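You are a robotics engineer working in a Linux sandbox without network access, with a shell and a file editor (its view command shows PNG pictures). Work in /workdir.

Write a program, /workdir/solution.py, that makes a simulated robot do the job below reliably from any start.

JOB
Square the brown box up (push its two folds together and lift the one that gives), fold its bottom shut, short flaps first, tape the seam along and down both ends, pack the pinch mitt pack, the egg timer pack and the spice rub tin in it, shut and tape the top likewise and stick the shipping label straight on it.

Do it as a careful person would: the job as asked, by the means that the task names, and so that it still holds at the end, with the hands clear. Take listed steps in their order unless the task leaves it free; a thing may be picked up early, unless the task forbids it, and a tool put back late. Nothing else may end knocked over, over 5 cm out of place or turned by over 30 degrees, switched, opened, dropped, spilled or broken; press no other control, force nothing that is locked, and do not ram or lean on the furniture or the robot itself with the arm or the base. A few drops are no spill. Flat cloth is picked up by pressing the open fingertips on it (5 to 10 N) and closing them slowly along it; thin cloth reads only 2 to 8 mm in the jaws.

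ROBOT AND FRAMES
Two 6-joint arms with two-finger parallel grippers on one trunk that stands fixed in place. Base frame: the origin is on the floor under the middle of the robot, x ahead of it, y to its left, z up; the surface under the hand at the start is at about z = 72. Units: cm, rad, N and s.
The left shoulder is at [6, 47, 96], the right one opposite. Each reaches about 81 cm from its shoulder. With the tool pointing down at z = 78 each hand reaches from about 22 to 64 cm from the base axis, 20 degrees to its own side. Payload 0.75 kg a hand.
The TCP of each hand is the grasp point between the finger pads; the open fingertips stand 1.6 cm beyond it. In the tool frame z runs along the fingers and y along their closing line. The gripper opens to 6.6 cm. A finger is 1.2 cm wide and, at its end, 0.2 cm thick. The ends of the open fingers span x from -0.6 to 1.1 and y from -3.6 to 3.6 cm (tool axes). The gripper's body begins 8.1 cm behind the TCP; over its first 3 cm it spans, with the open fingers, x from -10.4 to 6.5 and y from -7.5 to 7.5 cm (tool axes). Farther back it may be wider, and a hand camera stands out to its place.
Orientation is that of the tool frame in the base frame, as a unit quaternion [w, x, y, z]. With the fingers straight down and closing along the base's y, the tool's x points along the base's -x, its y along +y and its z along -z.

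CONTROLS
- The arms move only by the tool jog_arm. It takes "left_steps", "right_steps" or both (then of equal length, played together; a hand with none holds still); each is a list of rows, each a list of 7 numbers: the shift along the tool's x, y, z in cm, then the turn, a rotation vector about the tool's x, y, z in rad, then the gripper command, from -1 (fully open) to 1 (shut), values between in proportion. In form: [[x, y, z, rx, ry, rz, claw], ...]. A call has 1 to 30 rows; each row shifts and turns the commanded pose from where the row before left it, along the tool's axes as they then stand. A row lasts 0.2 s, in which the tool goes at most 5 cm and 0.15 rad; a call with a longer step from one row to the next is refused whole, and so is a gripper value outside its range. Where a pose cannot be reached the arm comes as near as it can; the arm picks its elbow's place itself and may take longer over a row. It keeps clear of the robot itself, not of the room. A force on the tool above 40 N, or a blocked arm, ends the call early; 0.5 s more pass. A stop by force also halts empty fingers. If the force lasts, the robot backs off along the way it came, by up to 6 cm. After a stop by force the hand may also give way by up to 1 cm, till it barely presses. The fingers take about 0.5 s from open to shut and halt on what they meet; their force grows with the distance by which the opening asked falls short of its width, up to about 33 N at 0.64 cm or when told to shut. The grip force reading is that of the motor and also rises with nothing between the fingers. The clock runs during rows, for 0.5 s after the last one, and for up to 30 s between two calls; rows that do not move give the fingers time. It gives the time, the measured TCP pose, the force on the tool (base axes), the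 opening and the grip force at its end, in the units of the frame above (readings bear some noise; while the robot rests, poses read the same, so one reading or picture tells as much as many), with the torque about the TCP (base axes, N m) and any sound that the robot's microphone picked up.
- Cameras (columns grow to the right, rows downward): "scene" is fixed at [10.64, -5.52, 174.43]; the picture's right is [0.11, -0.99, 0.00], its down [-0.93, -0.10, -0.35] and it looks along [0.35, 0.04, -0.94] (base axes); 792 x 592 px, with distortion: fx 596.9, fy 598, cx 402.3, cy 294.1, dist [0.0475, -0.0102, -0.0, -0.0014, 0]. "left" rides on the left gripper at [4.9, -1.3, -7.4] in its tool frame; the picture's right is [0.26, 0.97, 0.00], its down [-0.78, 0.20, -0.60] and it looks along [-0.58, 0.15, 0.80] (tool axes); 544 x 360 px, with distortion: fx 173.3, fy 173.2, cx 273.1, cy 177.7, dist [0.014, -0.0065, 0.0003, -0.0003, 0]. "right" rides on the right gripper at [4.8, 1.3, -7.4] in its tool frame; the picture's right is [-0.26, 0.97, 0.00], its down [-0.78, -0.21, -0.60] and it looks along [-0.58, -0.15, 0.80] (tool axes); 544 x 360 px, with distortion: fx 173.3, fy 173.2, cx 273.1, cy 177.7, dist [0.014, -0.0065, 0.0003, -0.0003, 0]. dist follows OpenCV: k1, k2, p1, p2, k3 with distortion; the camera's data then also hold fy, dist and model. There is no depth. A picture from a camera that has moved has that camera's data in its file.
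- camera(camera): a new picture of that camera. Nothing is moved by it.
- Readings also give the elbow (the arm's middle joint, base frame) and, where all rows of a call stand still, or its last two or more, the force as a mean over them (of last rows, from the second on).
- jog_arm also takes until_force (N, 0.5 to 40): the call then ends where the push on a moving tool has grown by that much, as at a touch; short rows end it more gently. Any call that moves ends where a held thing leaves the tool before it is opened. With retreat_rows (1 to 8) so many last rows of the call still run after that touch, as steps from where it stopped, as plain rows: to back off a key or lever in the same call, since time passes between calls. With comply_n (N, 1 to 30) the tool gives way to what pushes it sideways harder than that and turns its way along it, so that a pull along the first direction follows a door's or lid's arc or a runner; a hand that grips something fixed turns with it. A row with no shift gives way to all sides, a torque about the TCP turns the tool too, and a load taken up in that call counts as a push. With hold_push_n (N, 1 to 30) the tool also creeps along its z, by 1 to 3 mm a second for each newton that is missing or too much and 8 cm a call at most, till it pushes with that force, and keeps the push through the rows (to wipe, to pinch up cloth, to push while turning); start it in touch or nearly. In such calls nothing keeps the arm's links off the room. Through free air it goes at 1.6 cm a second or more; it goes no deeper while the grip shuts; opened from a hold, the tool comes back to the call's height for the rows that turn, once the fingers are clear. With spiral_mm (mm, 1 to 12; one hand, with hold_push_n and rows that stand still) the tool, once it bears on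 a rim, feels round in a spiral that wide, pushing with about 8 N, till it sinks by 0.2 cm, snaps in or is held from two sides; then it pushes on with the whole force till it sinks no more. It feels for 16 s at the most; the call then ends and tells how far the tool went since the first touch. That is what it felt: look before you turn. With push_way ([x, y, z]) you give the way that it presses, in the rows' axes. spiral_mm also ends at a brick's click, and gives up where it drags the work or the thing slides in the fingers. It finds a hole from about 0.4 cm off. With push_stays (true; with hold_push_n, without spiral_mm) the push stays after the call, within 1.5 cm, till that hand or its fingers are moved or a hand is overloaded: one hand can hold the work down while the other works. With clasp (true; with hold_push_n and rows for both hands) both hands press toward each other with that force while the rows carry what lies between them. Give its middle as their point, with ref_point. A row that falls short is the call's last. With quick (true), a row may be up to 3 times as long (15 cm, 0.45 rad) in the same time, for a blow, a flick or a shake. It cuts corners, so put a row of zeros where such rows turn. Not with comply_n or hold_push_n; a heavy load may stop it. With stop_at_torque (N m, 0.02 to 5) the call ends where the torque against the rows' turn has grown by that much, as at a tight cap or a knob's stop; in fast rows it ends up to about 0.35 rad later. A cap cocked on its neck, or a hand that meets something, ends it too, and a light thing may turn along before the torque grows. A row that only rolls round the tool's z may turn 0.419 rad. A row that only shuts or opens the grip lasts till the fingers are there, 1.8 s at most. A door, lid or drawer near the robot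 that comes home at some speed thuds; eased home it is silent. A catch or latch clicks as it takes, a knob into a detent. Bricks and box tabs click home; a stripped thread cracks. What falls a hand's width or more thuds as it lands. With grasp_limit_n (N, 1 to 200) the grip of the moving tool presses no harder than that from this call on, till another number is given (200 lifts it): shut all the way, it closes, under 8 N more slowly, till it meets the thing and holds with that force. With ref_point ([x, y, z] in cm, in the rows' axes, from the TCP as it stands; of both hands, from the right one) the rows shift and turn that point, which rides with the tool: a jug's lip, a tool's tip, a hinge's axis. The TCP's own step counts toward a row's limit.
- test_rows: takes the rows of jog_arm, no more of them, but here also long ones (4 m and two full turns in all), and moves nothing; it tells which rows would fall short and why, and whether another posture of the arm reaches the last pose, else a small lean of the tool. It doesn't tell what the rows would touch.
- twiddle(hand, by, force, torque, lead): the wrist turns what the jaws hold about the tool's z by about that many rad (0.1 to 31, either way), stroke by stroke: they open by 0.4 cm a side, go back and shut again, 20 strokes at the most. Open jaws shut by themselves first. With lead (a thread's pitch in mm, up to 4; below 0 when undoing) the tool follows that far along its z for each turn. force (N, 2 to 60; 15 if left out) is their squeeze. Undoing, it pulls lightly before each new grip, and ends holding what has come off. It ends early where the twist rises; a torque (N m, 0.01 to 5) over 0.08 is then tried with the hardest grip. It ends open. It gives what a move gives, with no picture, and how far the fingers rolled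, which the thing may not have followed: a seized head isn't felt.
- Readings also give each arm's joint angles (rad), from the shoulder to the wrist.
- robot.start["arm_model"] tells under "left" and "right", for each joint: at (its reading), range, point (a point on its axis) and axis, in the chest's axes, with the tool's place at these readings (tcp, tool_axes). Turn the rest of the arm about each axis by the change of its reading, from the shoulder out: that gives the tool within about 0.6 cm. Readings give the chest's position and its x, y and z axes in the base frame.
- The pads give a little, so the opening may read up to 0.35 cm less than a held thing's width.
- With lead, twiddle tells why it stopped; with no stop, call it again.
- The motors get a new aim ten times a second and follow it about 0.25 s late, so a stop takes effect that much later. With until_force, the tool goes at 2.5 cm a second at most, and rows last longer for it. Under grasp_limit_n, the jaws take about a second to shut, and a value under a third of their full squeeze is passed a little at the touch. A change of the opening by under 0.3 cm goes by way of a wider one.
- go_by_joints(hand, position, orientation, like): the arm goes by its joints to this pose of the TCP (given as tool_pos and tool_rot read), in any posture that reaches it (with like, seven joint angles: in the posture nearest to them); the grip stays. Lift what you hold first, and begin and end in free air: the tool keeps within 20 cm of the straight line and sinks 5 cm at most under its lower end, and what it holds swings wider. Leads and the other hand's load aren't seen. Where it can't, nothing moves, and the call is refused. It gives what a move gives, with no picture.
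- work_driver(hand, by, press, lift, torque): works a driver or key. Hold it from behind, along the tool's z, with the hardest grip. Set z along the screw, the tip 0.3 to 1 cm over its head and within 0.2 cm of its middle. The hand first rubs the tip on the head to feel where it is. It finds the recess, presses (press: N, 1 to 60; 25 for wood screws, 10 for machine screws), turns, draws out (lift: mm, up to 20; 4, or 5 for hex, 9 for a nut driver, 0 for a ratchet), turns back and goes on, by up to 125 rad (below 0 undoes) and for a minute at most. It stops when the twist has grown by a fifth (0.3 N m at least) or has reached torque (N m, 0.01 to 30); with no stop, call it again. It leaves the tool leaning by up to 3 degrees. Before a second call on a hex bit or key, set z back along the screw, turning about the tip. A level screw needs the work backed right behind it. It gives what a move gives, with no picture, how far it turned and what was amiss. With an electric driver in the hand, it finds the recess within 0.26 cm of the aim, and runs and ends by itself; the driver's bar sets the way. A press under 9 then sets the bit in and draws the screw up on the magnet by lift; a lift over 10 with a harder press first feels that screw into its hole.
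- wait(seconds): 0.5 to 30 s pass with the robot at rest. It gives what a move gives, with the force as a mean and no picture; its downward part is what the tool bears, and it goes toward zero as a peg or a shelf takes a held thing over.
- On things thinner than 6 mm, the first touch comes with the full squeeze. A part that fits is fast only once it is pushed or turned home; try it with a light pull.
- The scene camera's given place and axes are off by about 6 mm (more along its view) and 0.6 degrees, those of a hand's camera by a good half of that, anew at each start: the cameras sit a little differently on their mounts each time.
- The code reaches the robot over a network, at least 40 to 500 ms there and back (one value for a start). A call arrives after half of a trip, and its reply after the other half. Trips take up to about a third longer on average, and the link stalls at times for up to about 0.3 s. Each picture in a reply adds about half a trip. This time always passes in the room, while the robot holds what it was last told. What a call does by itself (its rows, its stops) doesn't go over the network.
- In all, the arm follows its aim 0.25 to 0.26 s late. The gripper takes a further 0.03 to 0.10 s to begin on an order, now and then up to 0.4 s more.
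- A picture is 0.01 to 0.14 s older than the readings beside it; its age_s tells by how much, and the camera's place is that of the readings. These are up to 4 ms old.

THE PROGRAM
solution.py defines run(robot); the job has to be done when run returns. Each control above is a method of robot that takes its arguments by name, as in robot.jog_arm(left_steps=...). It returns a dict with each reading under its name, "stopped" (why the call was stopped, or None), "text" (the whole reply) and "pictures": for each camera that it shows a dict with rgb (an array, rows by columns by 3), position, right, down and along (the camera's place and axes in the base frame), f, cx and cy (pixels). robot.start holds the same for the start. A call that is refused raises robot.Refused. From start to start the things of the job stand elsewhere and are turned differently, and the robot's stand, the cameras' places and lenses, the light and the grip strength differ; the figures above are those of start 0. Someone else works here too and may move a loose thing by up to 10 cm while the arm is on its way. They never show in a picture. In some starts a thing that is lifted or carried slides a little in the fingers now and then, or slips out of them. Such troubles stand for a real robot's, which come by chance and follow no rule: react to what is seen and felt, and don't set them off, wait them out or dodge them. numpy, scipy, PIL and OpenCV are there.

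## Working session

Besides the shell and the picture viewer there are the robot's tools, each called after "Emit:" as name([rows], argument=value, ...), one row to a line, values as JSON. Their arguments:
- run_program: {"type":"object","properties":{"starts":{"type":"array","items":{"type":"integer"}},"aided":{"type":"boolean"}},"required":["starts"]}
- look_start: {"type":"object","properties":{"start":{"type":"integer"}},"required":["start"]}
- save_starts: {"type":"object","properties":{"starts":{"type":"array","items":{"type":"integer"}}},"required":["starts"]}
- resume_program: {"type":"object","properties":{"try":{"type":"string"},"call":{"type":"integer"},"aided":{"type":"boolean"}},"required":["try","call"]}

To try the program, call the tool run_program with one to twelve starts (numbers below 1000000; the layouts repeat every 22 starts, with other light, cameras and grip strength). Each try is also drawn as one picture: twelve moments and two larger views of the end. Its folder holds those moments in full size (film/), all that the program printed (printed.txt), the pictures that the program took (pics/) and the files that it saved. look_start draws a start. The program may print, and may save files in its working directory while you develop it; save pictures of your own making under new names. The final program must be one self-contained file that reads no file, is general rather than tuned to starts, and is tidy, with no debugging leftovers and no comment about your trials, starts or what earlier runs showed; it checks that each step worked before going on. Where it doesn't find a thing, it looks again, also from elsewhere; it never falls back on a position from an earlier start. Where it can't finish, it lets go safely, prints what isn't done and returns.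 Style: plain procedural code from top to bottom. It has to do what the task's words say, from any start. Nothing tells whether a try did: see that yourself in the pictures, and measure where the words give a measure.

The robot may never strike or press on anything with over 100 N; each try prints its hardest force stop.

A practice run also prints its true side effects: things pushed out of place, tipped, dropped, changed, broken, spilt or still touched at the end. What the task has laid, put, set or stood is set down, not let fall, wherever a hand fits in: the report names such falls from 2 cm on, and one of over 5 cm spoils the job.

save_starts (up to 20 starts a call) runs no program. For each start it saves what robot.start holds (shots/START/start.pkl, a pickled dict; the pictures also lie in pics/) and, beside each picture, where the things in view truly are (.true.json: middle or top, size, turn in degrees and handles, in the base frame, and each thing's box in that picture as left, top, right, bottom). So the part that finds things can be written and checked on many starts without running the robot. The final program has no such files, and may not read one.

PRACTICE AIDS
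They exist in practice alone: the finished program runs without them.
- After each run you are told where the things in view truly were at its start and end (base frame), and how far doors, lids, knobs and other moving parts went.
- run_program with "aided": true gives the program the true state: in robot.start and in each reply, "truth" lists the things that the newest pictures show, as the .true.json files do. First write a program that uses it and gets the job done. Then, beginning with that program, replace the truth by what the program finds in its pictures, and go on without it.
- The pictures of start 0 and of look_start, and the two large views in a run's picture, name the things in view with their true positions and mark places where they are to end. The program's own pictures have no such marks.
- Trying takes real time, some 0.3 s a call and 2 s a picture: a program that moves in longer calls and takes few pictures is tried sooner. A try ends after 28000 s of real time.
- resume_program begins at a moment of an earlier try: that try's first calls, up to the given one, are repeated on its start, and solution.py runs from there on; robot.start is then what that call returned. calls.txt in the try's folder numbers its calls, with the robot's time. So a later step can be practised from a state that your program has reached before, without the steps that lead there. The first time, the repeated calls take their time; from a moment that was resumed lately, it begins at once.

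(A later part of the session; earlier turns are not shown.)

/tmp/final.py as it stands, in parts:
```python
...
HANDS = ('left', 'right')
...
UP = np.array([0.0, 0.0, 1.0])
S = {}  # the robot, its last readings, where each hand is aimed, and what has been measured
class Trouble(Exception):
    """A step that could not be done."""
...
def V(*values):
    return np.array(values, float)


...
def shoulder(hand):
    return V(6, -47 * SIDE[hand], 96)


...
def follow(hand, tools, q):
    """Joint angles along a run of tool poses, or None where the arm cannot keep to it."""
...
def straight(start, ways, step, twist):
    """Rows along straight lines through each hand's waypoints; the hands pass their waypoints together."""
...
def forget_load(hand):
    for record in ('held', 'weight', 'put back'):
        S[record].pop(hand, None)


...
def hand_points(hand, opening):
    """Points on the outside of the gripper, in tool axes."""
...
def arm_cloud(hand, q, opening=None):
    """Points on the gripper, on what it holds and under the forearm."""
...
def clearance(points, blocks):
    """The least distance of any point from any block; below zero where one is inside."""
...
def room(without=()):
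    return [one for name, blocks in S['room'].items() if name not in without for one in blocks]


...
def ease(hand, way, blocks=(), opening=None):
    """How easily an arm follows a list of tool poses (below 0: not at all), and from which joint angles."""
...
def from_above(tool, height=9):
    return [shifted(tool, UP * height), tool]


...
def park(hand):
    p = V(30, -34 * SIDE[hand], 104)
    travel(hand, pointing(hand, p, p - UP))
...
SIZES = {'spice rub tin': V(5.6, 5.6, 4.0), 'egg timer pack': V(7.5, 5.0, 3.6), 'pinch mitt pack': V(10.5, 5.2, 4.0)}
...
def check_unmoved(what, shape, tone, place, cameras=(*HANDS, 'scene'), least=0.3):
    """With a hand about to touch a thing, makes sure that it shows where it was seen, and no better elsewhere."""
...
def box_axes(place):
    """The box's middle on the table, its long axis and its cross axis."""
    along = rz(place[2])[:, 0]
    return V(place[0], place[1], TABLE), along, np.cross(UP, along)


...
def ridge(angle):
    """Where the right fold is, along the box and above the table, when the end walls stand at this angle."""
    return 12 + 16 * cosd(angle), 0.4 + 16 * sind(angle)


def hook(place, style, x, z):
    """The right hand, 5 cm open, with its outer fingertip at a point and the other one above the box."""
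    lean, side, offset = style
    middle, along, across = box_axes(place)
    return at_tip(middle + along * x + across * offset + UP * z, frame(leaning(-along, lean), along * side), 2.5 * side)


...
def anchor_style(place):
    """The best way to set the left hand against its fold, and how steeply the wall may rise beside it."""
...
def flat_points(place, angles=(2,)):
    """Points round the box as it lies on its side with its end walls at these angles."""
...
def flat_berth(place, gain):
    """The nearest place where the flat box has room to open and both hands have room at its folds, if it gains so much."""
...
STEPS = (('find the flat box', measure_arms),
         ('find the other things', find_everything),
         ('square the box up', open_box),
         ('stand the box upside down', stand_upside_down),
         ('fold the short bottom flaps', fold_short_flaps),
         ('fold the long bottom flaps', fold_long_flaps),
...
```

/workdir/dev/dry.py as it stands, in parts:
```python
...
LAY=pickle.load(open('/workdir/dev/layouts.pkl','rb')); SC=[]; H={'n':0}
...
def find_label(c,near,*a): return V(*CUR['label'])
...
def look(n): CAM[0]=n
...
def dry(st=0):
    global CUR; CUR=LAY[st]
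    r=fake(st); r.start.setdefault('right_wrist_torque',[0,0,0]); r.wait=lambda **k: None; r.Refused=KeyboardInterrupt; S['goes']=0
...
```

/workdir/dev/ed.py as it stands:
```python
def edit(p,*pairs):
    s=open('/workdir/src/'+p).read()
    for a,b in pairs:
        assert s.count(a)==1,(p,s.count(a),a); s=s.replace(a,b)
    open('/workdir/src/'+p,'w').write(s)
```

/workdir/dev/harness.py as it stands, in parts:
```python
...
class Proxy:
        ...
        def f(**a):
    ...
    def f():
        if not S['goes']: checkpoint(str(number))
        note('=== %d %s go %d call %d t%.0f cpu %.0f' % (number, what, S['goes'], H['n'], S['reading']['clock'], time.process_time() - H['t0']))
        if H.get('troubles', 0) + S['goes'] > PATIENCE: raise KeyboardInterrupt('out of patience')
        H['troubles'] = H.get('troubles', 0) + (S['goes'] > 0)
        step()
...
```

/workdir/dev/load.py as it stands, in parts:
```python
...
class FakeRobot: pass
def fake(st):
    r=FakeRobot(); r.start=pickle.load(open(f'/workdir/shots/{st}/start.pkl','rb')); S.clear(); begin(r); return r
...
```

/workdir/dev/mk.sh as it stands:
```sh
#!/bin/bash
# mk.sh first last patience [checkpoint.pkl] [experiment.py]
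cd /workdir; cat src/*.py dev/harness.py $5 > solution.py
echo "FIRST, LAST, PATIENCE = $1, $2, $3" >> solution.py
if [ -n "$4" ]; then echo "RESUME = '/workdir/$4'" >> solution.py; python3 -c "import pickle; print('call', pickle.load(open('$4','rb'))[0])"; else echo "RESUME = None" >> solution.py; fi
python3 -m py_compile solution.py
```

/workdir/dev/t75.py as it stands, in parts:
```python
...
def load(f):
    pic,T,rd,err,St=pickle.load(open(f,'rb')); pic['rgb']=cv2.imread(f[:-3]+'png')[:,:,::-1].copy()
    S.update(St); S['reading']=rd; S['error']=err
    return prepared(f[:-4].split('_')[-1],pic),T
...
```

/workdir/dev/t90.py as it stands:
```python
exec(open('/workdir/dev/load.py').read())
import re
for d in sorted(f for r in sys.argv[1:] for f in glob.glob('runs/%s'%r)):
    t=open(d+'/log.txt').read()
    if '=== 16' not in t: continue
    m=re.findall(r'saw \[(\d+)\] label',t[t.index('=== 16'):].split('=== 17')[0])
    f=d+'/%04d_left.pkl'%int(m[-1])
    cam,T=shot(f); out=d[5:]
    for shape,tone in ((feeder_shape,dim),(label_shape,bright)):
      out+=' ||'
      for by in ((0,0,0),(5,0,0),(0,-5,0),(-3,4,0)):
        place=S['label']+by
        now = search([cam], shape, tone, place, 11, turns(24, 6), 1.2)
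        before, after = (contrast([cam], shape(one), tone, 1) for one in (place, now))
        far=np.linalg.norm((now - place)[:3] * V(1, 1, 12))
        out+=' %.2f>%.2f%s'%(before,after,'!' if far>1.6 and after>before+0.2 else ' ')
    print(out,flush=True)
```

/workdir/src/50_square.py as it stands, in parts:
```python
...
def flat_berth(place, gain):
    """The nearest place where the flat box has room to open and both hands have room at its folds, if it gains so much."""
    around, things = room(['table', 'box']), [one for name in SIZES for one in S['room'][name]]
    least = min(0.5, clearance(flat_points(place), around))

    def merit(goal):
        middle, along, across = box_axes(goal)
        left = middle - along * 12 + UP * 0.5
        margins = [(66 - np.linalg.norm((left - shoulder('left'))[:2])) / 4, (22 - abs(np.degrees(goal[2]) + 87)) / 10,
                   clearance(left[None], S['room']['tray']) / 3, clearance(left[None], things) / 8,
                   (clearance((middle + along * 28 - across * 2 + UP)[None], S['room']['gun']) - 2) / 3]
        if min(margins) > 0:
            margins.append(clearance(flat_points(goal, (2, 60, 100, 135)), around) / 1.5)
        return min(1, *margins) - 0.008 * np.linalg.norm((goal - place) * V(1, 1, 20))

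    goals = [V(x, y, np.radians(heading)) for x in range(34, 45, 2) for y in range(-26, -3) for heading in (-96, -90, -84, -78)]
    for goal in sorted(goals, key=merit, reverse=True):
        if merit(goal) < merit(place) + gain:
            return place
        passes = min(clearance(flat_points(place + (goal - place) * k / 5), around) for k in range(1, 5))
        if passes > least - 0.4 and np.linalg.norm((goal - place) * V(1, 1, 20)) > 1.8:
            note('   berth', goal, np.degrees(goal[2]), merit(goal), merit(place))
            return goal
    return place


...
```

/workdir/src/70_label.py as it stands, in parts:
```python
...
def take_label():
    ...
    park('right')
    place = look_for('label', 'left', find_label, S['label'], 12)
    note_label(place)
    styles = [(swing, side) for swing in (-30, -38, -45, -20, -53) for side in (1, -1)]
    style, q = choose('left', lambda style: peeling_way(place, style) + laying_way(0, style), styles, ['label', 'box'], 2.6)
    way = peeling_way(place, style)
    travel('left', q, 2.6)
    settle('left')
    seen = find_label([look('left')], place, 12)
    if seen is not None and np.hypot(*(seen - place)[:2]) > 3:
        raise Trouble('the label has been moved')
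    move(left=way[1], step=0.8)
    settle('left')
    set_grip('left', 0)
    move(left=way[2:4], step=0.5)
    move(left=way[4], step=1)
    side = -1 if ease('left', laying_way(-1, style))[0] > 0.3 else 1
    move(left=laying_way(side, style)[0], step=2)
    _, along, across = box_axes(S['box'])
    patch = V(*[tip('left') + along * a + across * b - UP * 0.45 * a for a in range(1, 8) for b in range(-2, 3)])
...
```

```bash
cd /workdir && cat > dev/t91.py <<'EOF'
exec(open('/workdir/dev/load.py').read())
n,d,b=pickle.load(open('runs/092_start106/cp_2.pkl','rb')); S.update(d)
def note(*a): print(*a)
place=V(43.5,-8.66,np.radians(-90.4)); print(S['gun'],S['tray'],[S[n] for n in SIZES])
def best(place,offs=(0,-3,3),leans=(13,9),show=False):
    out=[]
    for style in [(lean, side, offset) for offset in offs for lean in leans for side in (-1, 1)]:
        way=from_above(hook(place, style, 28.8, 0), 7) + [hook(place, style, *ridge(a)) for a in range(10, 136, 25)]
        e0,q=ease('right',way,(),5); e=ease('right',way,room(['table','box']),5)[0]
        if show and q is not None:
            rows=[way[0]] + straight({'right': way[0]}, {'right': way}, 3.0, 0.12)['right']; path=follow('right',rows,q)
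            print(style,round(e0,2),round(e,2),{k:round(min(clearance(arm_cloud('right',q,5),b) for q in path),1) for k,b in S['room'].items() if k in('gun','leaflet','bench')})
        out.append(e)
    return max(out)
best(place,(0,-3,3,-6,6),(13,9,5),True)
for by in ((0,1,0),(0,2,0),(-3,0,0),(-3,1,0),(-6,0,0),(0,0,-.1),(0,0,.1),(-3,0,-.1)):
    print(by,round(best(place+by),2))
EOF
python3 dev/t91.py
```

```text
[ 42.8  -44.42   0.03] [45.55 20.03 -0.11] [array([44.74, 10.83, -0.01, 72.43]), array([46.06, 19.61, -0.14, 72.37]), array([46.8 , 28.77, -0.17, 72.4 ])]
(13, -1, 0) 0.99 -0.5 {'bench': np.float64(17.6), 'leaflet': np.float64(19.8), 'gun': np.float64(-1.0)}
(13, 1, 0) 0.39 -0.64 {'bench': np.float64(13.2), 'leaflet': np.float64(21.4), 'gun': np.float64(-1.2)}
(9, -1, 0) 1.0 -0.47 {'bench': np.float64(17.6), 'leaflet': np.float64(19.5), 'gun': np.float64(-0.9)}
(9, 1, 0) 0.06 -0.6 {'bench': np.float64(13.3), 'leaflet': np.float64(21.2), 'gun': np.float64(-1.1)}
(5, -1, 0) 1.0 -0.42 {'bench': np.float64(17.6), 'leaflet': np.float64(19.1), 'gun': np.float64(-0.8)}
(5, 1, 0) 0.17 -0.42 {'bench': np.float64(13.3), 'leaflet': np.float64(21.0), 'gun': np.float64(-0.8)}
(13, -1, -3) 0.99 -0.18 {'bench': np.float64(14.6), 'leaflet': np.float64(22.3), 'gun': np.float64(-0.3)}
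(13, 1, -3) 0.39 -0.36 {'bench': np.float64(10.3), 'leaflet': np.float64(23.9), 'gun': np.float64(-0.6)}
(9, -1, -3) 1.0 -0.06 {'bench': np.float64(14.6), 'leaflet': np.float64(22.0), 'gun': np.float64(-0.1)}
(9, 1, -3) 0.06 -0.25 {'bench': np.float64(10.3), 'leaflet': np.float64(23.7), 'gun': np.float64(-0.4)}
(5, -1, -3) 1.0 0.06 {'bench': np.float64(14.6), 'leaflet': np.float64(21.7), 'gun': np.float64(0.1)}
(5, 1, -3) 0.17 -0.07 {'bench': np.float64(10.3), 'leaflet': np.float64(23.5), 'gun': np.float64(-0.1)}
(13, -1, 3) 0.99 -0.5 {'bench': np.float64(20.6), 'leaflet': np.float64(17.2), 'gun': np.float64(-1.0)}
(13, 1, 3) 0.38 -0.55 {'bench': np.float64(16.2), 'leaflet': np.float64(18.8), 'gun': np.float64(-1.0)}
(9, -1, 3) 1.0 -0.4 {'bench': np.float64(20.6), 'leaflet': np.float64(16.9), 'gun': np.float64(-0.8)}
(9, 1, 3) 0.06 -0.46 {'bench': np.float64(16.2), 'leaflet': np.float64(18.6), 'gun': np.float64(-0.8)}
(5, -1, 3) 1.0 -0.33 {'bench': np.float64(20.6), 'leaflet': np.float64(16.6), 'gun': np.float64(-0.7)}
(5, 1, 3) 0.16 -0.4 {'bench': np.float64(16.3), 'leaflet': np.float64(18.5), 'gun': np.float64(-0.8)}
(13, -1, -6) 0.99 0.58 {'bench': np.float64(11.6), 'leaflet': np.float64(24.9), 'gun': np.float64(1.2)}
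(13, 1, -6) 0.38 0.35 {'bench': np.float64(7.3), 'leaflet': np.float64(26.4), 'gun': np.float64(0.8)}
(9, -1, -6) 1.0 0.73 {'bench': np.float64(11.6), 'leaflet': np.float64(24.5), 'gun': np.float64(1.5)}
(9, 1, -6) 0.05 0.05 {'bench': np.float64(7.4), 'leaflet': np.float64(26.3), 'gun': np.float64(1.2)}
(5, -1, -6) 1.0 0.92 {'bench': np.float64(11.6), 'leaflet': np.float64(24.2), 'gun': np.float64(1.8)}
(5, 1, -6) 0.18 0.18 {'bench': np.float64(7.4), 'leaflet': np.float64(26.1), 'gun': np.float64(1.6)}
(13, -1, 6) 0.99 -0.55 {'bench': np.float64(23.6), 'leaflet': np.float64(14.7), 'gun': np.float64(-1.1)}
(13, 1, 6) 0.37 -0.55 {'bench': np.float64(19.2), 'leaflet': np.float64(16.3), 'gun': np.float64(-1.0)}
(9, -1, 6) 1.0 -0.54 {'bench': np.float64(23.6), 'leaflet': np.float64(14.4), 'gun': np.float64(-1.1)}
(9, 1, 6) 0.06 -0.47 {'bench': np.float64(19.2), 'leaflet': np.float64(16.1), 'gun': np.float64(-0.8)}
(5, -1, 6) 1.0 -0.47 {'bench': np.float64(23.6), 'leaflet': np.float64(14.0), 'gun': np.float64(-0.9)}
(5, 1, 6) 0.16 -0.41 {'bench': np.float64(19.2), 'leaflet': np.float64(15.9), 'gun': np.float64(-0.8)}
(0, 1, 0) 0.28
(0, 2, 0) 0.46
(-3, 0, 0) 0.72
(-3, 1, 0) 1.0
(-6, 0, 0) 0.96
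(0, 0, -0.1) 0.85
(0, 0, 0.1) -0.4
(-3, 0, -0.1) 0.9
```

```bash
cd /workdir && sed -i "s/^def fake(st):/S['casts']={'left':[],'right':[],'scene':[]}\ndef fake(st):/" dev/load.py && python3 dev/t90.py '092_*' '086_*'; cat > dev/t92.py <<'EOF'
exec(open('/workdir/dev/load.py').read())
n,d,b=pickle.load(open('runs/092_start106/cp_2.pkl','rb')); S.update(d)
def note(*a): print(*a)
place=V(43.5,-8.66,np.radians(-90.4))
around, things = room(['table', 'box']), [one for name in SIZES for one in S['room'][name]]
def margins(goal):
    middle, along, across = box_axes(goal)
    left = middle - along * 12 + UP * 0.5
    hk=max(clearance(hand_points('right',5)@R.T+p,around) for p,R in [hook(goal,(9,-1,o),28.8,0) for o in (0,-3,3)])
    return V((66 - np.linalg.norm((left - shoulder('left'))[:2])) / 4, (22 - abs(np.degrees(goal[2]) + 87)) / 10,
               clearance(left[None], S['room']['tray']) / 3, clearance(left[None], things) / 8,
               (clearance((middle + along * 28 - across * 2 + UP)[None], S['room']['gun']) - 2) / 3,clearance(flat_points(goal, (2, 60, 100, 135)), around) / 1.5,hk/2)
for g in (place,V(40,-9,-1.57),V(38,-9,-1.57),V(36,-9,-1.57),V(34,-9,-1.57),V(36,-10,-1.57),V(36,-10,-1.67),V(38,-10,-1.67)):
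    print(g,margins(g),end=' ')
    try: anchor_style(g)
    except Trouble: print('no anchor')
EOF
python3 dev/t92.py
```

```text
086_start66 || 0.22>0.26  0.03>0.26! 0.02>0.26! -0.01>0.24! || 0.52>0.54  0.28>0.53! 0.16>0.53! 0.05>0.50!
086_start68 || 0.20>0.24  0.04>0.24! 0.01>0.24! -0.07>0.24! || 0.48>0.46  0.13>0.51! 0.18>0.48! 0.05>0.48!
086_start69 || 0.23>0.26  0.09>0.26  0.06>0.26  -0.09>0.25! || 0.39>0.50  0.45>0.50  0.18>0.47! -0.39>0.46!
086_start71 || 0.19>0.21  0.03>0.21  0.01>0.20  0.03>0.22  || 0.39>0.39  0.14>0.39! 0.15>0.39! 0.09>0.38!
086_start72 || 0.10>0.21  0.01>0.22! 0.01>0.22! 0.06>0.22  || 0.34>0.46  0.07>0.46! -0.05>0.52! 0.27>0.48!
086_start73 || 0.25>0.25  0.05>0.24  0.03>0.25! -0.04>0.26! || 0.42>0.47  0.24>0.47! 0.11>0.46! -0.12>0.47!
086_start76 || 0.14>0.21  0.01>0.21  0.01>0.21  0.00>0.21! || 0.37>0.44  0.27>0.45  0.08>0.44! 0.30>0.44 
086_start78 || 0.24>0.27  0.07>0.25  0.02>0.26! -0.02>0.26! || 0.41>0.47  0.28>0.46  0.14>0.46! -0.13>0.45!
086_start79 || 0.20>0.23  0.07>0.23  0.03>0.22  -0.04>0.21! || 0.36>0.43  0.26>0.41  0.16>0.43! -0.19>0.42!
086_start83 || 0.20>0.21  0.01>0.21  -0.03>0.22! 0.06>0.22  || 0.44>0.49  0.43>0.50  0.14>0.49! 0.17>0.49!
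086_start86 || 0.08>0.19  0.03>0.20  -0.01>0.19  0.15>0.18  || 0.27>0.46  0.10>0.47! 0.05>0.37! 0.38>0.41 
092_start100 || 0.10>0.25  0.03>0.25! 0.03>0.25! 0.14>0.24  || 0.34>0.56! 0.07>0.54! -0.01>0.39! 0.38>0.50 
092_start101 || 0.11>0.22  0.05>0.22  0.03>0.22  0.08>0.21  || 0.35>0.49  0.08>0.49! 0.03>0.48! 0.31>0.44 
092_start102 || 0.16>0.21  -0.01>0.20! -0.01>0.21! -0.01>0.21! || 0.44>0.53  0.34>0.47  0.15>0.48! 0.09>0.49!
092_start105 || 0.25>0.26  -0.03>0.27! 0.06>0.27! -0.03>0.26! || 0.34>0.49  0.18>0.47! 0.27>0.50! -0.19>0.49!
092_start108 || 0.23>0.26  0.06>0.24  0.03>0.26! 0.01>0.25! || 0.41>0.44  0.32>0.43  0.16>0.42! -0.12>0.43!
092_start109 || 0.20>0.27  0.01>0.28! 0.04>0.28! 0.06>0.25  || 0.42>0.45  0.09>0.45! 0.11>0.45! 0.16>0.44!
092_start90 || 0.24>0.25  0.04>0.26! 0.00>0.25! -0.06>0.26! || 0.45>0.45  0.14>0.45! 0.16>0.39! -0.05>0.46!
092_start91 || 0.19>0.25  0.01>0.24! 0.05>0.25  0.09>0.24  || 0.44>0.49  0.17>0.49! 0.13>0.49! 0.19>0.45!
092_start92 || 0.25>0.28  0.10>0.28  0.11>0.27  -0.01>0.26! || 0.34>0.44  0.45>0.45  0.31>0.45  -0.41>0.42!
092_start93 || 0.14>0.23  0.03>0.25! 0.02>0.21  0.10>0.23  || 0.40>0.54  0.08>0.54! -0.01>0.48! 0.33>0.45 
[43.5  -8.66 -1.58] [ 2.1   1.86  0.77  0.59  0.3   0.33 -0.05]    anchor (np.float64(-15.496884714340844), (30, 20, 240, -3), np.float64(89.31420311833268))
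[40.   -9.   -1.57] [2.6  1.9  1.01 0.68 1.01 0.4  0.76]    anchor (np.float64(-7.64564651952532), (44, 0, 270, -3), np.float64(96.87864843666408))
[38.   -9.   -1.57] [2.9  1.9  1.08 0.8  1.49 0.39 1.67]    anchor (np.float64(-6.140266333221746), (44, 0, 270, -3), np.float64(96.87864843666408))
[36.   -9.   -1.57] [3.19 1.9  1.15 0.97 2.02 0.39 2.24]    anchor (-1.7999999999999998, (44, 0, 270, -3), np.float64(96.87864843666408))
[34.   -9.   -1.57] [3.46 1.9  1.28 1.18 2.09 0.39 2.25]    anchor (np.float64(-1.130166630606465), (44, 0, 270, 0), np.float64(96.87864843666408))
[ 36.   -10.    -1.57] [2.98 1.9  1.48 1.06 1.73 0.04 1.91]    anchor (-1.7999999999999998, (44, 0, 270, -3), np.float64(96.87864843666408))
[ 36.   -10.    -1.67] [ 2.8   1.33  1.46  0.97  1.87 -0.64  2.03]    anchor (np.float64(-2.5926125506012183), (44, 0, 270, 0), np.float64(96.8786484366641))
[ 38.   -10.    -1.67] [ 2.51  1.33  1.39  0.84  1.85 -0.52  2.  ]    anchor (np.float64(-4.316721879312127), (44, 20, 270, 0), np.float64(94.65652899802785))
```

```bash
cd /workdir && cat >> dev/t92.py <<'EOF'
for g in (V(36,-8,-1.57),V(34,-8,-1.57),V(36,-7,-1.57),V(34,-7,-1.57),V(36,-8,-1.466),V(36,-9,-1.466),V(34,-9,-1.466)):
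    print(g,margins(g),[round(clearance(flat_points(place + (g - place) * k / 5), around),2) for k in range(6)],{k:round(clearance(flat_points(g,(2,60,100,135)),b),1) for k,b in S['room'].items() if k!='table'})
print(flat_berth(place,0.15))
EOF
python3 dev/t92.py | tail -9
```

```text
[ 38.   -10.    -1.67] [ 2.51  1.33  1.39  0.84  1.85 -0.52  2.  ]    anchor (np.float64(-4.316721879312127), (44, 20, 270, 0), np.float64(94.65652899802785))
[36.   -8.   -1.57] [3.39 1.9  0.82 0.9  2.22 0.28 2.4 ] [np.float64(1.12), np.float64(1.14), np.float64(1.16), np.float64(0.71), np.float64(0.72), np.float64(0.74)] {'bench': np.float64(3.3), 'leaflet': np.float64(11.3), 'box': np.float64(-0.7), 'gun': np.float64(2.1), 'spice rub tin': np.float64(0.4), 'egg timer pack': np.float64(6.3), 'pinch mitt pack': np.float64(12.6), 'tray': np.float64(0.7), 'feeder': np.float64(12.2), 'label': np.float64(10.1)}
[34.   -8.   -1.57] [3.67 1.9  0.99 1.11 2.42 0.26 2.41] [np.float64(1.12), np.float64(1.18), np.float64(0.98), np.float64(0.84), np.float64(0.9), np.float64(0.95)] {'bench': np.float64(1.3), 'leaflet': np.float64(13.3), 'box': np.float64(-0.7), 'gun': np.float64(2.0), 'spice rub tin': np.float64(0.4), 'egg timer pack': np.float64(6.5), 'pinch mitt pack': np.float64(12.9), 'tray': np.float64(0.7), 'feeder': np.float64(14.0), 'label': np.float64(11.7)}
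[36.   -7.   -1.57] [ 3.6   1.9   0.49  0.83  2.44 -0.39  2.63] [np.float64(1.12), np.float64(0.94), np.float64(0.76), np.float64(0.12), np.float64(-0.07), np.float64(-0.26)] {'bench': np.float64(3.3), 'leaflet': np.float64(11.3), 'box': np.float64(-0.7), 'gun': np.float64(3.0), 'spice rub tin': np.float64(-0.6), 'egg timer pack': np.float64(5.7), 'pinch mitt pack': np.float64(11.8), 'tray': np.float64(-0.3), 'feeder': np.float64(11.9), 'label': np.float64(9.6)}
[34.   -7.   -1.57] [ 3.88  1.9   0.73  1.06  2.75 -0.38  2.64] [np.float64(1.12), np.float64(0.98), np.float64(0.67), np.float64(0.25), np.float64(0.1), np.float64(-0.04)] {'bench': np.float64(1.3), 'leaflet': np.float64(13.3), 'box': np.float64(-0.7), 'gun': np.float64(3.0), 'spice rub tin': np.float64(-0.6), 'egg timer pack': np.float64(5.8), 'pinch mitt pack': np.float64(12.1), 'tray': np.float64(-0.0), 'feeder': np.float64(13.7), 'label': np.float64(11.2)}
[36.   -8.   -1.47] [ 3.56  1.9   0.9   1.03  1.49 -0.27  1.26] [np.float64(1.12), np.float64(0.99), np.float64(0.83), np.float64(0.0), np.float64(-0.21), np.float64(-0.4)] {'bench': np.float64(1.0), 'leaflet': np.float64(12.2), 'box': np.float64(-0.7), 'gun': np.float64(2.8), 'spice rub tin': np.float64(-0.4), 'egg timer pack': np.float64(5.7), 'pinch mitt pack': np.float64(12.0), 'tray': np.float64(-0.4), 'feeder': np.float64(14.0), 'label': np.float64(11.5)}
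[36.   -9.   -1.47] [3.35 1.9  1.22 1.1  1.26 0.07 1.06] [np.float64(1.12), np.float64(1.18), np.float64(1.05), np.float64(0.6), np.float64(0.58), np.float64(0.58)] {'bench': np.float64(1.0), 'leaflet': np.float64(12.3), 'box': np.float64(-0.7), 'gun': np.float64(1.8), 'spice rub tin': np.float64(0.1), 'egg timer pack': np.float64(6.4), 'pinch mitt pack': np.float64(12.8), 'tray': np.float64(0.6), 'feeder': np.float64(14.3), 'label': np.float64(11.9)}
[34.   -9.   -1.47] [ 3.61  1.9   1.52  1.31  1.76 -0.61  2.  ] [np.float64(1.12), np.float64(1.23), np.float64(0.71), np.float64(0.73), np.float64(0.76), np.float64(0.09)] {'bench': np.float64(-0.9), 'leaflet': np.float64(14.3), 'box': np.float64(-0.7), 'gun': np.float64(2.1), 'spice rub tin': np.float64(0.1), 'egg timer pack': np.float64(6.6), 'pinch mitt pack': np.float64(13.0), 'tray': np.float64(0.7), 'feeder': np.float64(16.2), 'label': np.float64(13.6)}
[43.5  -8.66 -1.58]
```

```bash
cd /workdir && cat dev/t51.py | cut -c1-220; cat dev/dryall
```

```text
exec(open('/workdir/dev/dry.py').read())
for st in map(int,sys.argv[1:]): dry_all(st)
#!/bin/bash
cd /workdir; export OMP_NUM_THREADS=1 OPENBLAS_NUM_THREADS=1
timeout 550 python3 dev/t51.py 0 1 2 3 4 5 6 7 8 9 10 > /tmp/a.txt 2>&1 &  timeout 550 python3 dev/t51.py 11 12 13 14 15 16 17 18 19 20 21 > /tmp/b.txt 2>&1; wait; cat /tmp/a.txt /tmp/b.txt | sed -E 's/ \| [0-9]+:P(1\.[0-9]|0\.[89])\([^)]*\)//g; s/ \| 1[0-2]:R0\.[5-9]//g' | cut -c1-420
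```

```bash
cd /workdir && cat dev/dry.py | cut -c1-240
```

```text
exec(open('/workdir/dev/load.py').read())
import traceback
exec(open('/workdir/src/50_square.py').read().replace('if not 29 < span < 38','if False'))
LAY=pickle.load(open('/workdir/dev/layouts.pkl','rb')); SC=[]; H={'n':0}
def show(*a,**k): pass
state=th=checkpoint=check_unmoved=check_grip=look=show
def note(*a,**k):
    if a and a[0]=='   choose':
        SC.append('%s%.1f'%(a[1][0],a[2][0]))
    if a and a[0]=='   place': SC.append('P%.1f(%g,%g,%g)'%(a[1],*a[2],a[3]))
    if a and a[0]=='   berth': SC.append('B%.1f>%.1f(%g,%g,%.0f)'%(a[4],a[3],*a[1][:2],a[2]))
    if a and a[0]=='   relay': SC.append('R%.1f'%a[2][0])
def play(paths,rest=1,**o):
    for h,p in paths.items(): S['aim'][h]=nearest_posture(h,*forward(h,p[-1]),p[-1])
def run_joints(h,path): S['aim'][h]=path[-1]
def joints(h): return S['aim'][h] if h in S['aim'] else np.delete(S['reading'][h+'_joint angles'],2)
def find_flat(c,near,*a): return near if 'box' in S else V(*CUR['flat'])
def find_gun(c,near,*a): return V(*CUR['gun'])
def find_label(c,near,*a): return V(*CUR['label'])
def find_tray(c,near,*a): return V(*CUR['tray'])
def find_leaflet(c,near,*a): return V(*CUR['leaflet'])
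def find_thing(c,near,span,name): return S.get(name,V(*CUR[name]))
def fit_box(cams,numbers,stance,most): return 0.9,numbers,stance
def camera_against_flat(c,p): return dict(name=CAM[0])
CAM=['scene']
def look(n): CAM[0]=n
def refined(c,sh,t,start,*a): return start,1
H['truth']={}
def tight(hand, slack, G):
    x = {k: V(*v).round(1).tolist() for k, v in G.items() if min(v) < 0.8}
    if x or slack < -0.5: SC.append('T(%s %.1f %s %s)'%(hand[0], slack, x, traceback.extract_stack()[-3].name))
def contrast(*a): return 1
import re; exec(re.search(r'def peek.*?(?=def checkpoint)', open('/workdir/dev/harness.py').read(), re.S).group(0).replace("note('   peek failed', hand, e)", 'print(e)'))
def gap(h): return S['grip'][h]
check_box_unmoved=show
exec(open('/workdir/src/60_gun.py').read().replace('if missing < 1.2','if True').replace("if 'rip' not in","if 0 and 'rip' not in"))
exec(open('/workdir/src/70_label.py').read().replace('white = np','white = 1 or np').replace('place, match = refined(cams, stuck, bright, search(','place, match = (V(0,0,S["box"][2]),1) or (cams,(').replace('told(','0 and told('))
TC=[0]
def tape_contrast(cam,top):
    TC[0]+=1; p,R=aim('right'); SC.append('V(%.0f,%.0f,%.0f x%.0f z%.0f)'%(*p,np.degrees(np.arctan2(R[1,0],R[0,0])),np.degrees(np.arccos(-R[2,2])))) if len(sys.argv)<4 else 0
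    return V(1.0*(TC[0]%4==0))
_begin=begin
exec(open('/workdir/src/90_run.py').read())
def calibrate(v,p): return p
def dry(st=0):
    global CUR; CUR=LAY[st]
    r=fake(st); r.start.setdefault('right_wrist_torque',[0,0,0]); r.wait=lambda **k: None; r.Refused=KeyboardInterrupt; S['goes']=0
def dry_all(st,first=0,last=99):
    dry(st); out=[]; t=time.time()
    for i,(what,step) in enumerate(STEPS[:last+1]):
        del SC[:]
        try: step()
        except Trouble as e:
            tb=traceback.extract_tb(sys.exc_info()[2]); out.append('%d:%s !! %s @ %s'%(i,' '.join(SC),e,[(f.name,f.lineno) for f in tb[1:-1]])); break
        low=[s for s in SC if s[0] not in 'lr' or float(s[1:])<0.55]
        if low: out.append('%d:%s'%(i,' '.join(low)))
    print(st,'%.0fs'%(time.time()-t),' | '.join(out),flush=True)
```

```bash
cd /workdir && python3 - <<'EOF'
import sys; sys.path.insert(0,'dev')
from ed import edit
edit('50_square.py',('''    def merit(goal):
        middle, along, across = box_axes(goal)
        left = middle - along * 12 + UP * 0.5
        margins = [(66 - np.linalg.norm((left - shoulder('left'))[:2])) / 4, (22 - abs(np.degrees(goal[2]) + 87)) / 10,
                   clearance(left[None], S['room']['tray']) / 3, clearance(left[None], things) / 8,
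                   (clearance((middle + along * 28 - across * 2 + UP)[None], S['room']['gun']) - 2) / 3]
        if min(margins) > 0:
            margins.append(clearance(flat_points(goal, (2, 60, 100, 135)), around) / 1.5)
        return min(1, *margins) - 0.008 * np.linalg.norm((goal - place) * V(1, 1, 20))
''','''    def merit(goal):
        middle, along, _ = box_axes(goal)
        left, hooks = middle - along * 12 + UP * 0.5, [hook(goal, (9, -1, offset), 28.8, 0) for offset in (0, -3, 3)]
        margins = [(66 - np.linalg.norm((left - shoulder('left'))[:2])) / 4, (22 - abs(np.degrees(goal[2]) + 87)) / 10,
                   clearance(left[None], S['room']['tray']) / 3, clearance(left[None], things) / 8,
                   max(clearance(hand_points('right', 5) @ R.T + p, S['room']['gun']) for p, R in hooks) / 2]
        if min(margins) > 0:
            margins.append(clearance(flat_points(goal, (2, 60, 100, 135)), around) / 1.5 + 0.2)
        return min(1, *margins) - 0.1 * np.maximum(1 - V(*margins), 0).sum() - 0.008 * np.linalg.norm((goal - place) * V(1, 1, 20))
'''),('''    for goal in sorted(goals, key=merit, reverse=True):
        if merit(goal) < merit(place) + gain:
''','''    for goal in sorted(goals, key=merit, reverse=True):
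        if merit(goal) < merit(place) + gain * np.clip(merit(place) + 0.6, 0.3, 1):
'''))
edit('70_label.py',('''    seen = find_label([look('left')], place, 12)
    if seen is not None and np.hypot(*(seen - place)[:2]) > 3:
        raise Trouble('the label has been moved')
''','''    check_unmoved('label feeder', feeder_shape, dim, place, ['left'], -0.1)
'''))
EOF
cat > dev/t93.py <<'EOF'
exec(open('/workdir/dev/dry.py').read())
import copy
rng=np.random.default_rng(int(sys.argv[1])); LAY0=copy.deepcopy(LAY); last=int(sys.argv[2]); reps=int(sys.argv[3])
def N(p,s=0.5,a=1): 
    p=V(*p); p[:3]+=rng.normal(0,1,3)*V(s,s,np.radians(a)); return p
def find_flat(c,near,*a): return N(near,0.5 if DR[0] else 0.1,2 if DR.__setitem__(0,0) else 1) if 'box' in S else V(*CUR['flat'])
DR=[0]; _drag=drag_flat
def drag_flat(p,g): _drag(p,g); DR[0]=1
def fit_box(cams,numbers,stance,most): return 0.9,N(numbers,0.4,0.8),stance
def find_thing(c,near,span,name): return N(S.get(name,V(*CUR[name])),0.2,0.5)
_note=note
def note(*a,**k):
    _note(*a,**k)
    if a and a[0]=='   anchor': SC.append('A%.0f'%a[1][0])
def dry_all(st):
    LAY[st]={k:N(v) if v is not None and k!='leaflet' else v for k,v in LAY0[st].items()}
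    dry(st); out=[]
    for i,(what,step) in enumerate(STEPS[:last+1]):
        for S['goes'] in range(4):
            del SC[:]
            try: step()
            except Trouble as e:
                tb=traceback.extract_tb(sys.exc_info()[2]); out.append('%d:%s ! %s @ %s'%(i,' '.join(SC),e,[f.name for f in tb[2:-1]]))
                for h in HANDS: forget_load(h); park(h)
                continue
            if i==2 and last==2: out.append(' '.join(s if s[0]!='B' else s.split('(')[0] for s in SC if s[0] not in 'lr' or float(s[1:])<0.55))
            elif last>2: out+=['%d:%s'%(i,s) for s in SC if s[0]=='T' or s[0] in 'lrR' and float(s[1:])<0.15]
            break
        else: out.append('FAILED'); break
    return ' | '.join(out)
for st in map(int,sys.argv[4:]): print(st,' ;; '.join(dry_all(st) for _ in range(reps)),flush=True)
EOF
export OMP_NUM_THREADS=1 OPENBLAS_NUM_THREADS=1; (timeout 550 python3 dev/t93.py 1 2 6 0 1 2 3 4 5 6 7 8 9 10 > /tmp/a.txt 2>&1 &  timeout 550 python3 dev/t93.py 1 2 6 11 12 13 14 15 16 17 18 19 20 21 > /tmp/b.txt 2>&1; wait); cat /tmp/a.txt /tmp/b.txt | cut -c1-900
```

```text
Traceback (most recent call last):
  File "/workdir/dev/t93.py", line 31, in <module>
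    for st in map(int,sys.argv[4:]): print(st,' ;; '.join(dry_all(st) for _ in range(reps)),flush=True)
                                              ~~~~~~~~~~~^^^^^^^^^^^^^^^^^^^^^^^^^^^^^^^^^^
  File "/workdir/dev/t93.py", line 31, in <genexpr>
    for st in map(int,sys.argv[4:]): print(st,' ;; '.join(dry_all(st) for _ in range(reps)),flush=True)
                                                          ~~~~~~~^^^^
  File "/workdir/dev/t93.py", line 21, in dry_all
    try: step()
         ~~~~^^
  File "<string>", line 239, in open_box
  File "<string>", line 164, in square_up
NameError: name 'force' is not defined
Traceback (most recent call last):
  File "/workdir/dev/t93.py", line 31, in <module>
    for st in map(int,sys.argv[4:]): print(st,' ;; '.join(dry_all(st) for _ in range(reps)),flush=True)
                                              ~~~~~~~~~~~^^^^^^^^^^^^^^^^^^^^^^^^^^^^^^^^^^
  File "/workdir/dev/t93.py", line 31, in <genexpr>
    for st in map(int,sys.argv[4:]): print(st,' ;; '.join(dry_all(st) for _ in range(reps)),flush=True)
                                                          ~~~~~~~^^^^
  File "/workdir/dev/t93.py", line 21, in dry_all
    try: step()
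         ~~~~^^
  File "<string>", line 239, in open_box
  File "<string>", line 164, in square_up
NameError: name 'force' is not defined
```

```bash
cd /workdir && echo "def force(h): return np.zeros(3)" >> dev/dry.py; export OMP_NUM_THREADS=1 OPENBLAS_NUM_THREADS=1; (timeout 550 python3 dev/t93.py 1 2 6 0 1 2 3 4 5 6 7 8 9 10 > /tmp/a.txt 2>&1 &  timeout 550 python3 dev/t93.py 1 2 6 11 12 13 14 15 16 17 18 19 20 21 > /tmp/b.txt 2>&1; wait); cat /tmp/a.txt /tmp/b.txt | cut -c1-900
```

```text
0 B0.1>0.9 B0.4>0.8 A-9 ;; B-0.1>0.9 A-4 ;; B-0.5>1.0 A-2 ;; B0.1>1.0 A-1 ;; B-0.3>0.8 A-2 ;; B0.2>0.9 A-2
1 A-6 ;; A-6 ;; A-4 ;; B0.4>1.0 A-4 ;; A-4 ;; B0.7>1.0 A-6
2 A-2 ;; A0 ;; A-2 ;; B0.5>1.0 A-2 ;; A-3 ;; A-3
3 B0.8>1.0 A-3 ;; A-3 ;; B0.2>1.0 A-2 ;; B0.6>1.0 A-2 ;; B0.4>1.0 A-3 ;; A-1
4 A-5 ;; A-10 ;; B0.5>1.0 A-4 ;; B-0.2>1.0 A-4 ;; A-7 ;; B0.4>1.0 A-5
5 B0.4>1.0 A-3 ;; B-0.5>1.0 A-1 ;; B0.2>1.0 A-3 ;; B0.0>1.0 A-3 ;; B-0.2>1.0 B0.6>1.0 A-2 ;; B-0.5>1.0 A-3
6 A0 ;; B0.5>1.0 A0 ;; A0 ;; B0.6>1.0 A0 ;; A0 ;; B0.4>1.0 A0
7 B-0.8>0.8 B0.5>0.8 A-2 ;; B-0.8>1.0 A-3 ;; B-1.1>1.0 A-3 ;; B-1.1>1.0 A-3 ;; B-0.6>0.8 B-0.4>0.8 A-2 ;; B-0.8>0.8 B-0.1>0.8 A-1
8 B0.6>1.0 A-8 ;; B0.6>1.0 A-10 ;; B0.7>1.0 A-8 ;; B0.4>0.9 A-4 ;; B0.1>1.0 A-8 ;; B0.5>0.9 A-3
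9 B0.2>1.0 A-7 ;; B0.6>1.0 A-6 ;; A-4 ;; B0.5>1.0 A-4 ;; B0.1>1.0 B0.5>1.0 A-6 ;; B0.3>1.0 B0.6>1.0 A-4
10 B-0.3>0.9 A-6 ;; B-5.7>0.9 B0.6>1.0 A-5 ;; B-0.3>0.9 A-6 ;; B-0.1>0.9 A-4 ;; B-4.3>0.9 B0.6>1.0 B0.1>1.0 A-6 ;; B-0.1>0.9 A-6
11 A-8 ;; A-8 ;; A-8 ;; A-8 ;; A-8 ;; B0.5>1.0 A-8
12 B0.3>1.0 A-6 ;; B0.3>1.0 A-7 ;; B0.3>1.0 A-6 ;; B0.1>1.0 A-5 ;; B0.3>1.0 A-8 ;; B0.3>1.0 A-6
13 B-0.5>1.0 A-8 ;; B-0.6>1.0 A-7 ;; B-0.5>1.0 A-6 ;; B-0.4>1.0 A-7 ;; B-0.1>1.0 A-6 ;; B-0.7>1.0 A-8
14 B-0.2>0.9 A-6 ;; B-1.4>1.0 A-6 ;; B-2.3>1.0 A-6 ;; B-2.4>1.0 A-6 ;; B-2.3>1.0 l0.5 A-6 ;; B-0.3>0.9 A-6
15 B-0.3>1.0 l0.3 A-3 ;; B-0.2>1.0 A-1 ;; B-0.5>1.0 l0.3 A0 ;; B-0.3>1.0 A0 ;; B-0.2>1.0 l0.5 A0 ;; B-0.5>1.0 l0.3 A0
16 A-6 ;; A-4 ;; A-2 ;; A-4 ;; A-6 ;; A-6
17 B-0.4>0.9 A-9 ;; B-0.4>0.9 A-8 ;; B-0.5>0.9 A-8 ;; B-0.9>0.9 B0.5>1.0 A-14 ;; B-0.2>0.9 A-12 ;; B-0.4>0.9 A-10
18 B-0.4>0.7 A-7 ;; B0.3>0.5 B0.1>0.5 A-2 ;; B0.2>0.5 A-2 ;; B0.1>0.4 A-13 ;; B-0.6>0.4 A-12 ;; B-0.1>0.8 B0.3>0.9 A-2
19 A-6 ;; A-6 ;; A-6 ;; B0.8>1.0 A-6 ;; A-6 ;; A-6
20 B-1.5>0.7 B-3.5>0.8 A-12 ;; B-1.0>0.6 B-0.3>0.6 A-16 ;; B-1.1>0.6 B-4.0>0.7 A-14 ;; B-1.0>0.6 B-4.1>0.7 A-13 ;; B-1.2>0.7 B-3.1>0.7 A-12 ;; B-1.0>0.5 B-4.0>0.6 A-14
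21 B-2.0>0.9 l0.3 A-9 ;; B-1.8>0.9 l0.2 A-6 ;; B-1.7>0.9 l0.5 B-0.2>0.9 A-7 ;; B-1.9>0.9 l0.3 A-6 ;; B-2.0>0.9 l0.2 A-5 ;; B-2.0>0.9 l0.2 A-7
```

```bash
cd /workdir && export OMP_NUM_THREADS=1 OPENBLAS_NUM_THREADS=1; (nohup python3 dev/t93.py 2 17 6 0 1 2 3 4 5 6 7 8 9 10 11 12 13 14 15 16 17 18 19 20 21 > /tmp/mc.txt 2>&1 &) ; dev/mk.sh 15 17 3 runs/092_start103/cp_15.pkl
```

```text
call 597
```

Emit:
resume_program(try="092_start103", call=597, aided=true)

```text
start 103: the program ran to its end; ended at 1791 s after 130 calls; force stops 0; side effects: none; picture: runs/093_start103/film.png
truly, at the start (base frame, cm): brown box middle [41.3, -18.5, 72.2], turned -90.0 degrees; pinch mitt pack middle [50.5, 24.0, 74.4], turned 109.0 degrees; brown box inside top [36.8, -18.5, 80.3], turned -90.0 degrees; egg timer pack middle [42.2, 20.5, 74.2], turned 113.0 degrees; spice rub tin middle [33.7, 16.9, 74.4], turned 113.0 degrees; shipping label middle [64.7, 11.0, 79.5], turned -90.0 degrees; brown box left wall middle [41.3, -14.5, 72.8], turned to 2.0 degrees (shut 90.0, open 0.0); brown box left bottom flap middle [32.6, -14.5, 72.8], turned to 0.0 degrees (shut 90.0, open 0.0); brown box front bottom flap middle [32.2, -18.5, 72.2], turned to 0.0 degrees (shut 90.0, open 0.0); brown box left top flap middle [50.0, -14.5, 72.8], turned to 0.0 degrees (shut 90.0, open 0.0); brown box front top flap middle [50.4, -18.5, 72.2], turned to 0.0 degrees (shut 90.0, open 0.0); brown box back wall middle [41.3, -34.5, 73.1], turned to 178.0 degrees (shut 90.0, open 0.0); brown box back bottom flap middle [32.2, -34.5, 73.1], turned to 0.0 degrees (shut 90.0, open 0.0); brown box back top flap middle [50.4, -34.5, 73.1], turned to 0.0 degrees (shut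 90.0, open 0.0); box leaflet middle [75.3, -21.0, 85.3], turned -90.0 degrees; red tape gun middle [43.3, -55.0, 74.9], turned 0.0 degrees
truly, at the end (base frame, cm): brown box middle [41.9, -23.0, 77.2], turned -178.0 degrees; shipping label middle [41.5, -10.5, 82.5], turned -84.0 degrees; brown box front top flap middle [41.7, -18.9, 82.3], turned to 90.1 degrees (shut 90.0, open 0.0); brown box right top flap middle [33.5, -15.1, 81.9], turned to 90.0 degrees (shut 90.0, open 0.0); brown box right wall middle [29.4, -15.2, 77.2], turned to 89.8 degrees (shut 90.0, open 0.0); brown box back top flap middle [41.4, -10.7, 82.3], turned to 90.3 degrees (shut 90.0, open 0.0); brown box left top flap middle [49.7, -14.5, 81.9], turned to 90.0 degrees (shut 90.0, open 0.0); prize tray middle [42.2, 20.5, 72.4], turned 113.0 degrees; red tape gun middle [43.5, -54.7, 74.9], turned 4.0 degrees; brown box back wall middle [41.3, -6.6, 77.2], turned to 90.2 degrees (shut 90.0, open 0.0); brown box left wall middle [53.8, -14.4, 77.2], turned to 89.8 degrees (shut 90.0, open 0.0)
truly, parts that move: brown box left wall turns from 90 (shut) to 0 (open) degrees: 2 at the start, 2 to 135 on the way, 89.8 at the end; brown box left bottom flap turns from 90 (shut) to 0 (open) degrees: 0 at the start, 0 to 136.4 on the way, 89.7 at the end; brown box front bottom flap turns from 90 (shut) to 0 (open) degrees: 0 at the start, 0 to 90.3 on the way, 90 at the end; brown box left top flap turns from 90 (shut) to 0 (open) degrees: 0 at the start, 0 to 136.2 on the way, 90 at the end; brown box front top flap turns from 90 (shut) to 0 (open) degrees: 0 at the start, -1 to 90.3 on the way, 90.1 at the end; brown box back wall turns from 90 (shut) to 0 (open) degrees: 178 at the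 start, 45 to 178 on the way, 90.2 at the end; brown box back bottom flap turns from 90 (shut) to 0 (open) degrees: 0 at the start, -5.5 to 90.3 on the way, 90 at the end; brown box back top flap turns from 90 (shut) to 0 (open) degrees: 0 at the start, -1.6 to 90.3 on the way, 90.3 at the end
The box is packed, taped and labelled.
```

```bash
cd /workdir && dev/L 093 103 15 17 150 | grep -A70 -m1 "gun slip" | grep -v -E "^(taped|laid)|choose|stretch" | cut -c1-140; ls runs/093_start103/*.png | tail -14 | xargs -n1 basename | tr '\n' ' '
```

```text
 gun slip [0.13 0.63 0.47] [0.32 0.57 0.37] 0.63 ERR [-0.15 -0.69 -0.8 ]
[-15.7 1 17 ] [630] roller a -15.90 z 1.19 y -0.17 F [2 1 1] T 0.13 1.29 [0 0]
 unmoved box 0.76 0.76 [0 0 0]
 press left 0.45 [-6 17 27]
[-15.7 -4.1 17 ] [639] roller a -16.02 z -3.98 y -0.14 F [1 0 1] T 0.16 1.28 [0 0]
 call 642 ['heard: rip']
[-13.6 -4.1 17 6.2] [642] roller a -12.81 z -4.21 y 0.24 F [23 6 -5] T -0.91 1.43 [0 0]
 missing 0.9
 call 643 ['heard: rip']
[-13.6 -0.8 17 6.2 2 ] [643] roller a -12.78 z -0.70 y 0.41 F [8 0 -6] T -0.79 1.43 [0 0]
 call 644 ['heard: rip']
[-11.5 1.5 17 0.5] [644] roller a -11.18 z 1.53 y 0.22 F [19 7 -3] T 0.20 1.31 [0.09 0.09]
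[-11.5 1.2 17 0.5 -10 ] [645] roller a -10.74 z 0.99 y -0.01 F [-8 -2 8] T -0.19 1.31 [0.09 0.09]
 call 646 ['heard: rip, rip, rip']
[-2 1.2 17 0.5 -10 ] [646] roller a -1.61 z 0.96 y -0.17 F [11 4 -1] T -0.18 1.31 [0.09 -0.21]
 press left 0.35 [-7 9 27]
 call 650 ['heard: rip, rip']
[7 1.2 23 0.5 -10 ] [650] roller a 7.40 z 0.99 y 0.10 F [9 4 1] T -0.36 1.31 [0 -0.21]
 call 651 ['heard: rip']
[11.3 1.2 30 0.5 -7 ] [651] roller a 11.64 z 1.01 y 0.10 F [8 6 1] T -0.35 1.31 [0 -0.21]
[14 -0.3 50 ] [652] roller a 13.86 z -0.25 y 0.03 F [2 3 4] T 0.37 1.31 [0 -0.21]
[14.4 -1.5 50 ] [653] roller a 14.30 z -1.57 y 0.02 F [2 2 3] T 0.36 1.31 [0 -0.21]
 call 654 ['heard: rip']
[13.6 -1.5 50 -6.2] [654] roller a 12.77 z -1.15 y -0.08 F [-9 -6 3] T 1.05 1.45 [0 -0.21]
 missing 1.6
[13.6 -1.5 50 -6.2] [655] roller a 12.11 z -1.12 y -0.07 F [-10 -6 2] T 1.06 1.65 [-0.61 -0.21]
 missing 1.5
 call 656 ['heard: rip, snap, rip']
[13.6 -5.5 50 -6.2 -1 ] [656] roller a 12.07 z -5.19 y -0.25 F [-7 -5 6] T 1.01 1.63 [-0.61 -0.21]
 call 657 ['heard: snap']
[13.6 -5.5 34 -3 ] [657] roller a 12.70 z -5.11 y 0.43 F [-8 -1 -7] T 0.65 1.63 [-0.61 -0.21]
[18 5 20] [658] roller a 17.32 z 4.77 y 0.09 F [2 2 -7] T 0.21 1.28 [-0.61 -0.21]
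# taped [660] t1621 lw:90 | ([41.9, -22.8, 77.2], -178.0, 90)
 gun down 0.3000000000000142
 saw [669] gun [42.59 -53.99 5.03] ERR [-0.91 0.71 1.03] [0.93 0.97] 
 saw [676] box [40.77 -14.01 2.07] [-0 91 88 84 83] ERR [-0.73 0.59 -0.28] [0.75 0.67] lw:90
 tape 678 [-0.22 -0.07 -0 ] 66 62 64 62 59 56 53 | 12 15 21 30 32 31 29 21 15 13 21 51 |
 tape 680 [-0.04 -0.07 0 ] 0 0 0 0 0 0 0 | 73 69 61 48 31 13 14 17 13 12 14 13 |
 tape 682 [-0.1 -0.11 0 ] 43 41 37 37 33 28 26 | 72 68 66 0 0 0 0 0 0 0 0 0 |
 tape 684 [-0.12 -0.05 0.01] 0 0 0 0 0 0 0 | 0 0 0 79 80 79 80 80 79 77 74 0 |
=== 16 peel the label off go 0 call 684 t1684 cpu 5
 saw [687] label [63.65 11.42 -0.19] ERR [-1.05 0.42 -0.19] [0.98 0.37] 
 unmoved label feeder 0.19 0.26 [-1.2 0 0.1]
 label in hand 0.9391329 0.02
=== 17 stick the label on go 0 call 698 t1720 cpu 6
 unmoved box 0.91 0.91 [0 0 0]
 press right -0.03 [-2 -3 12]
 press right -0.06 [-4 -4 11]
 press right -0.03 [-2 -4 12]
 press right -0.07 [-6 -5 12]
 saw [724] label [40.52 -10.04 5.74] ERR [-0.98 0.46 -0.26] [1 0.25 -0.11 0.27 3.67] 
END call 727 t1790 cpu 7
0676_scene.png 0678_right.png 0680_right.png 0682_right.png 0684_right.png 0687_left.png 0691_left.png 0698_right.png 0701_left.png 0702_right.png 0703_scene.png 0723_right.png 0724_scene.png film.png 
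```

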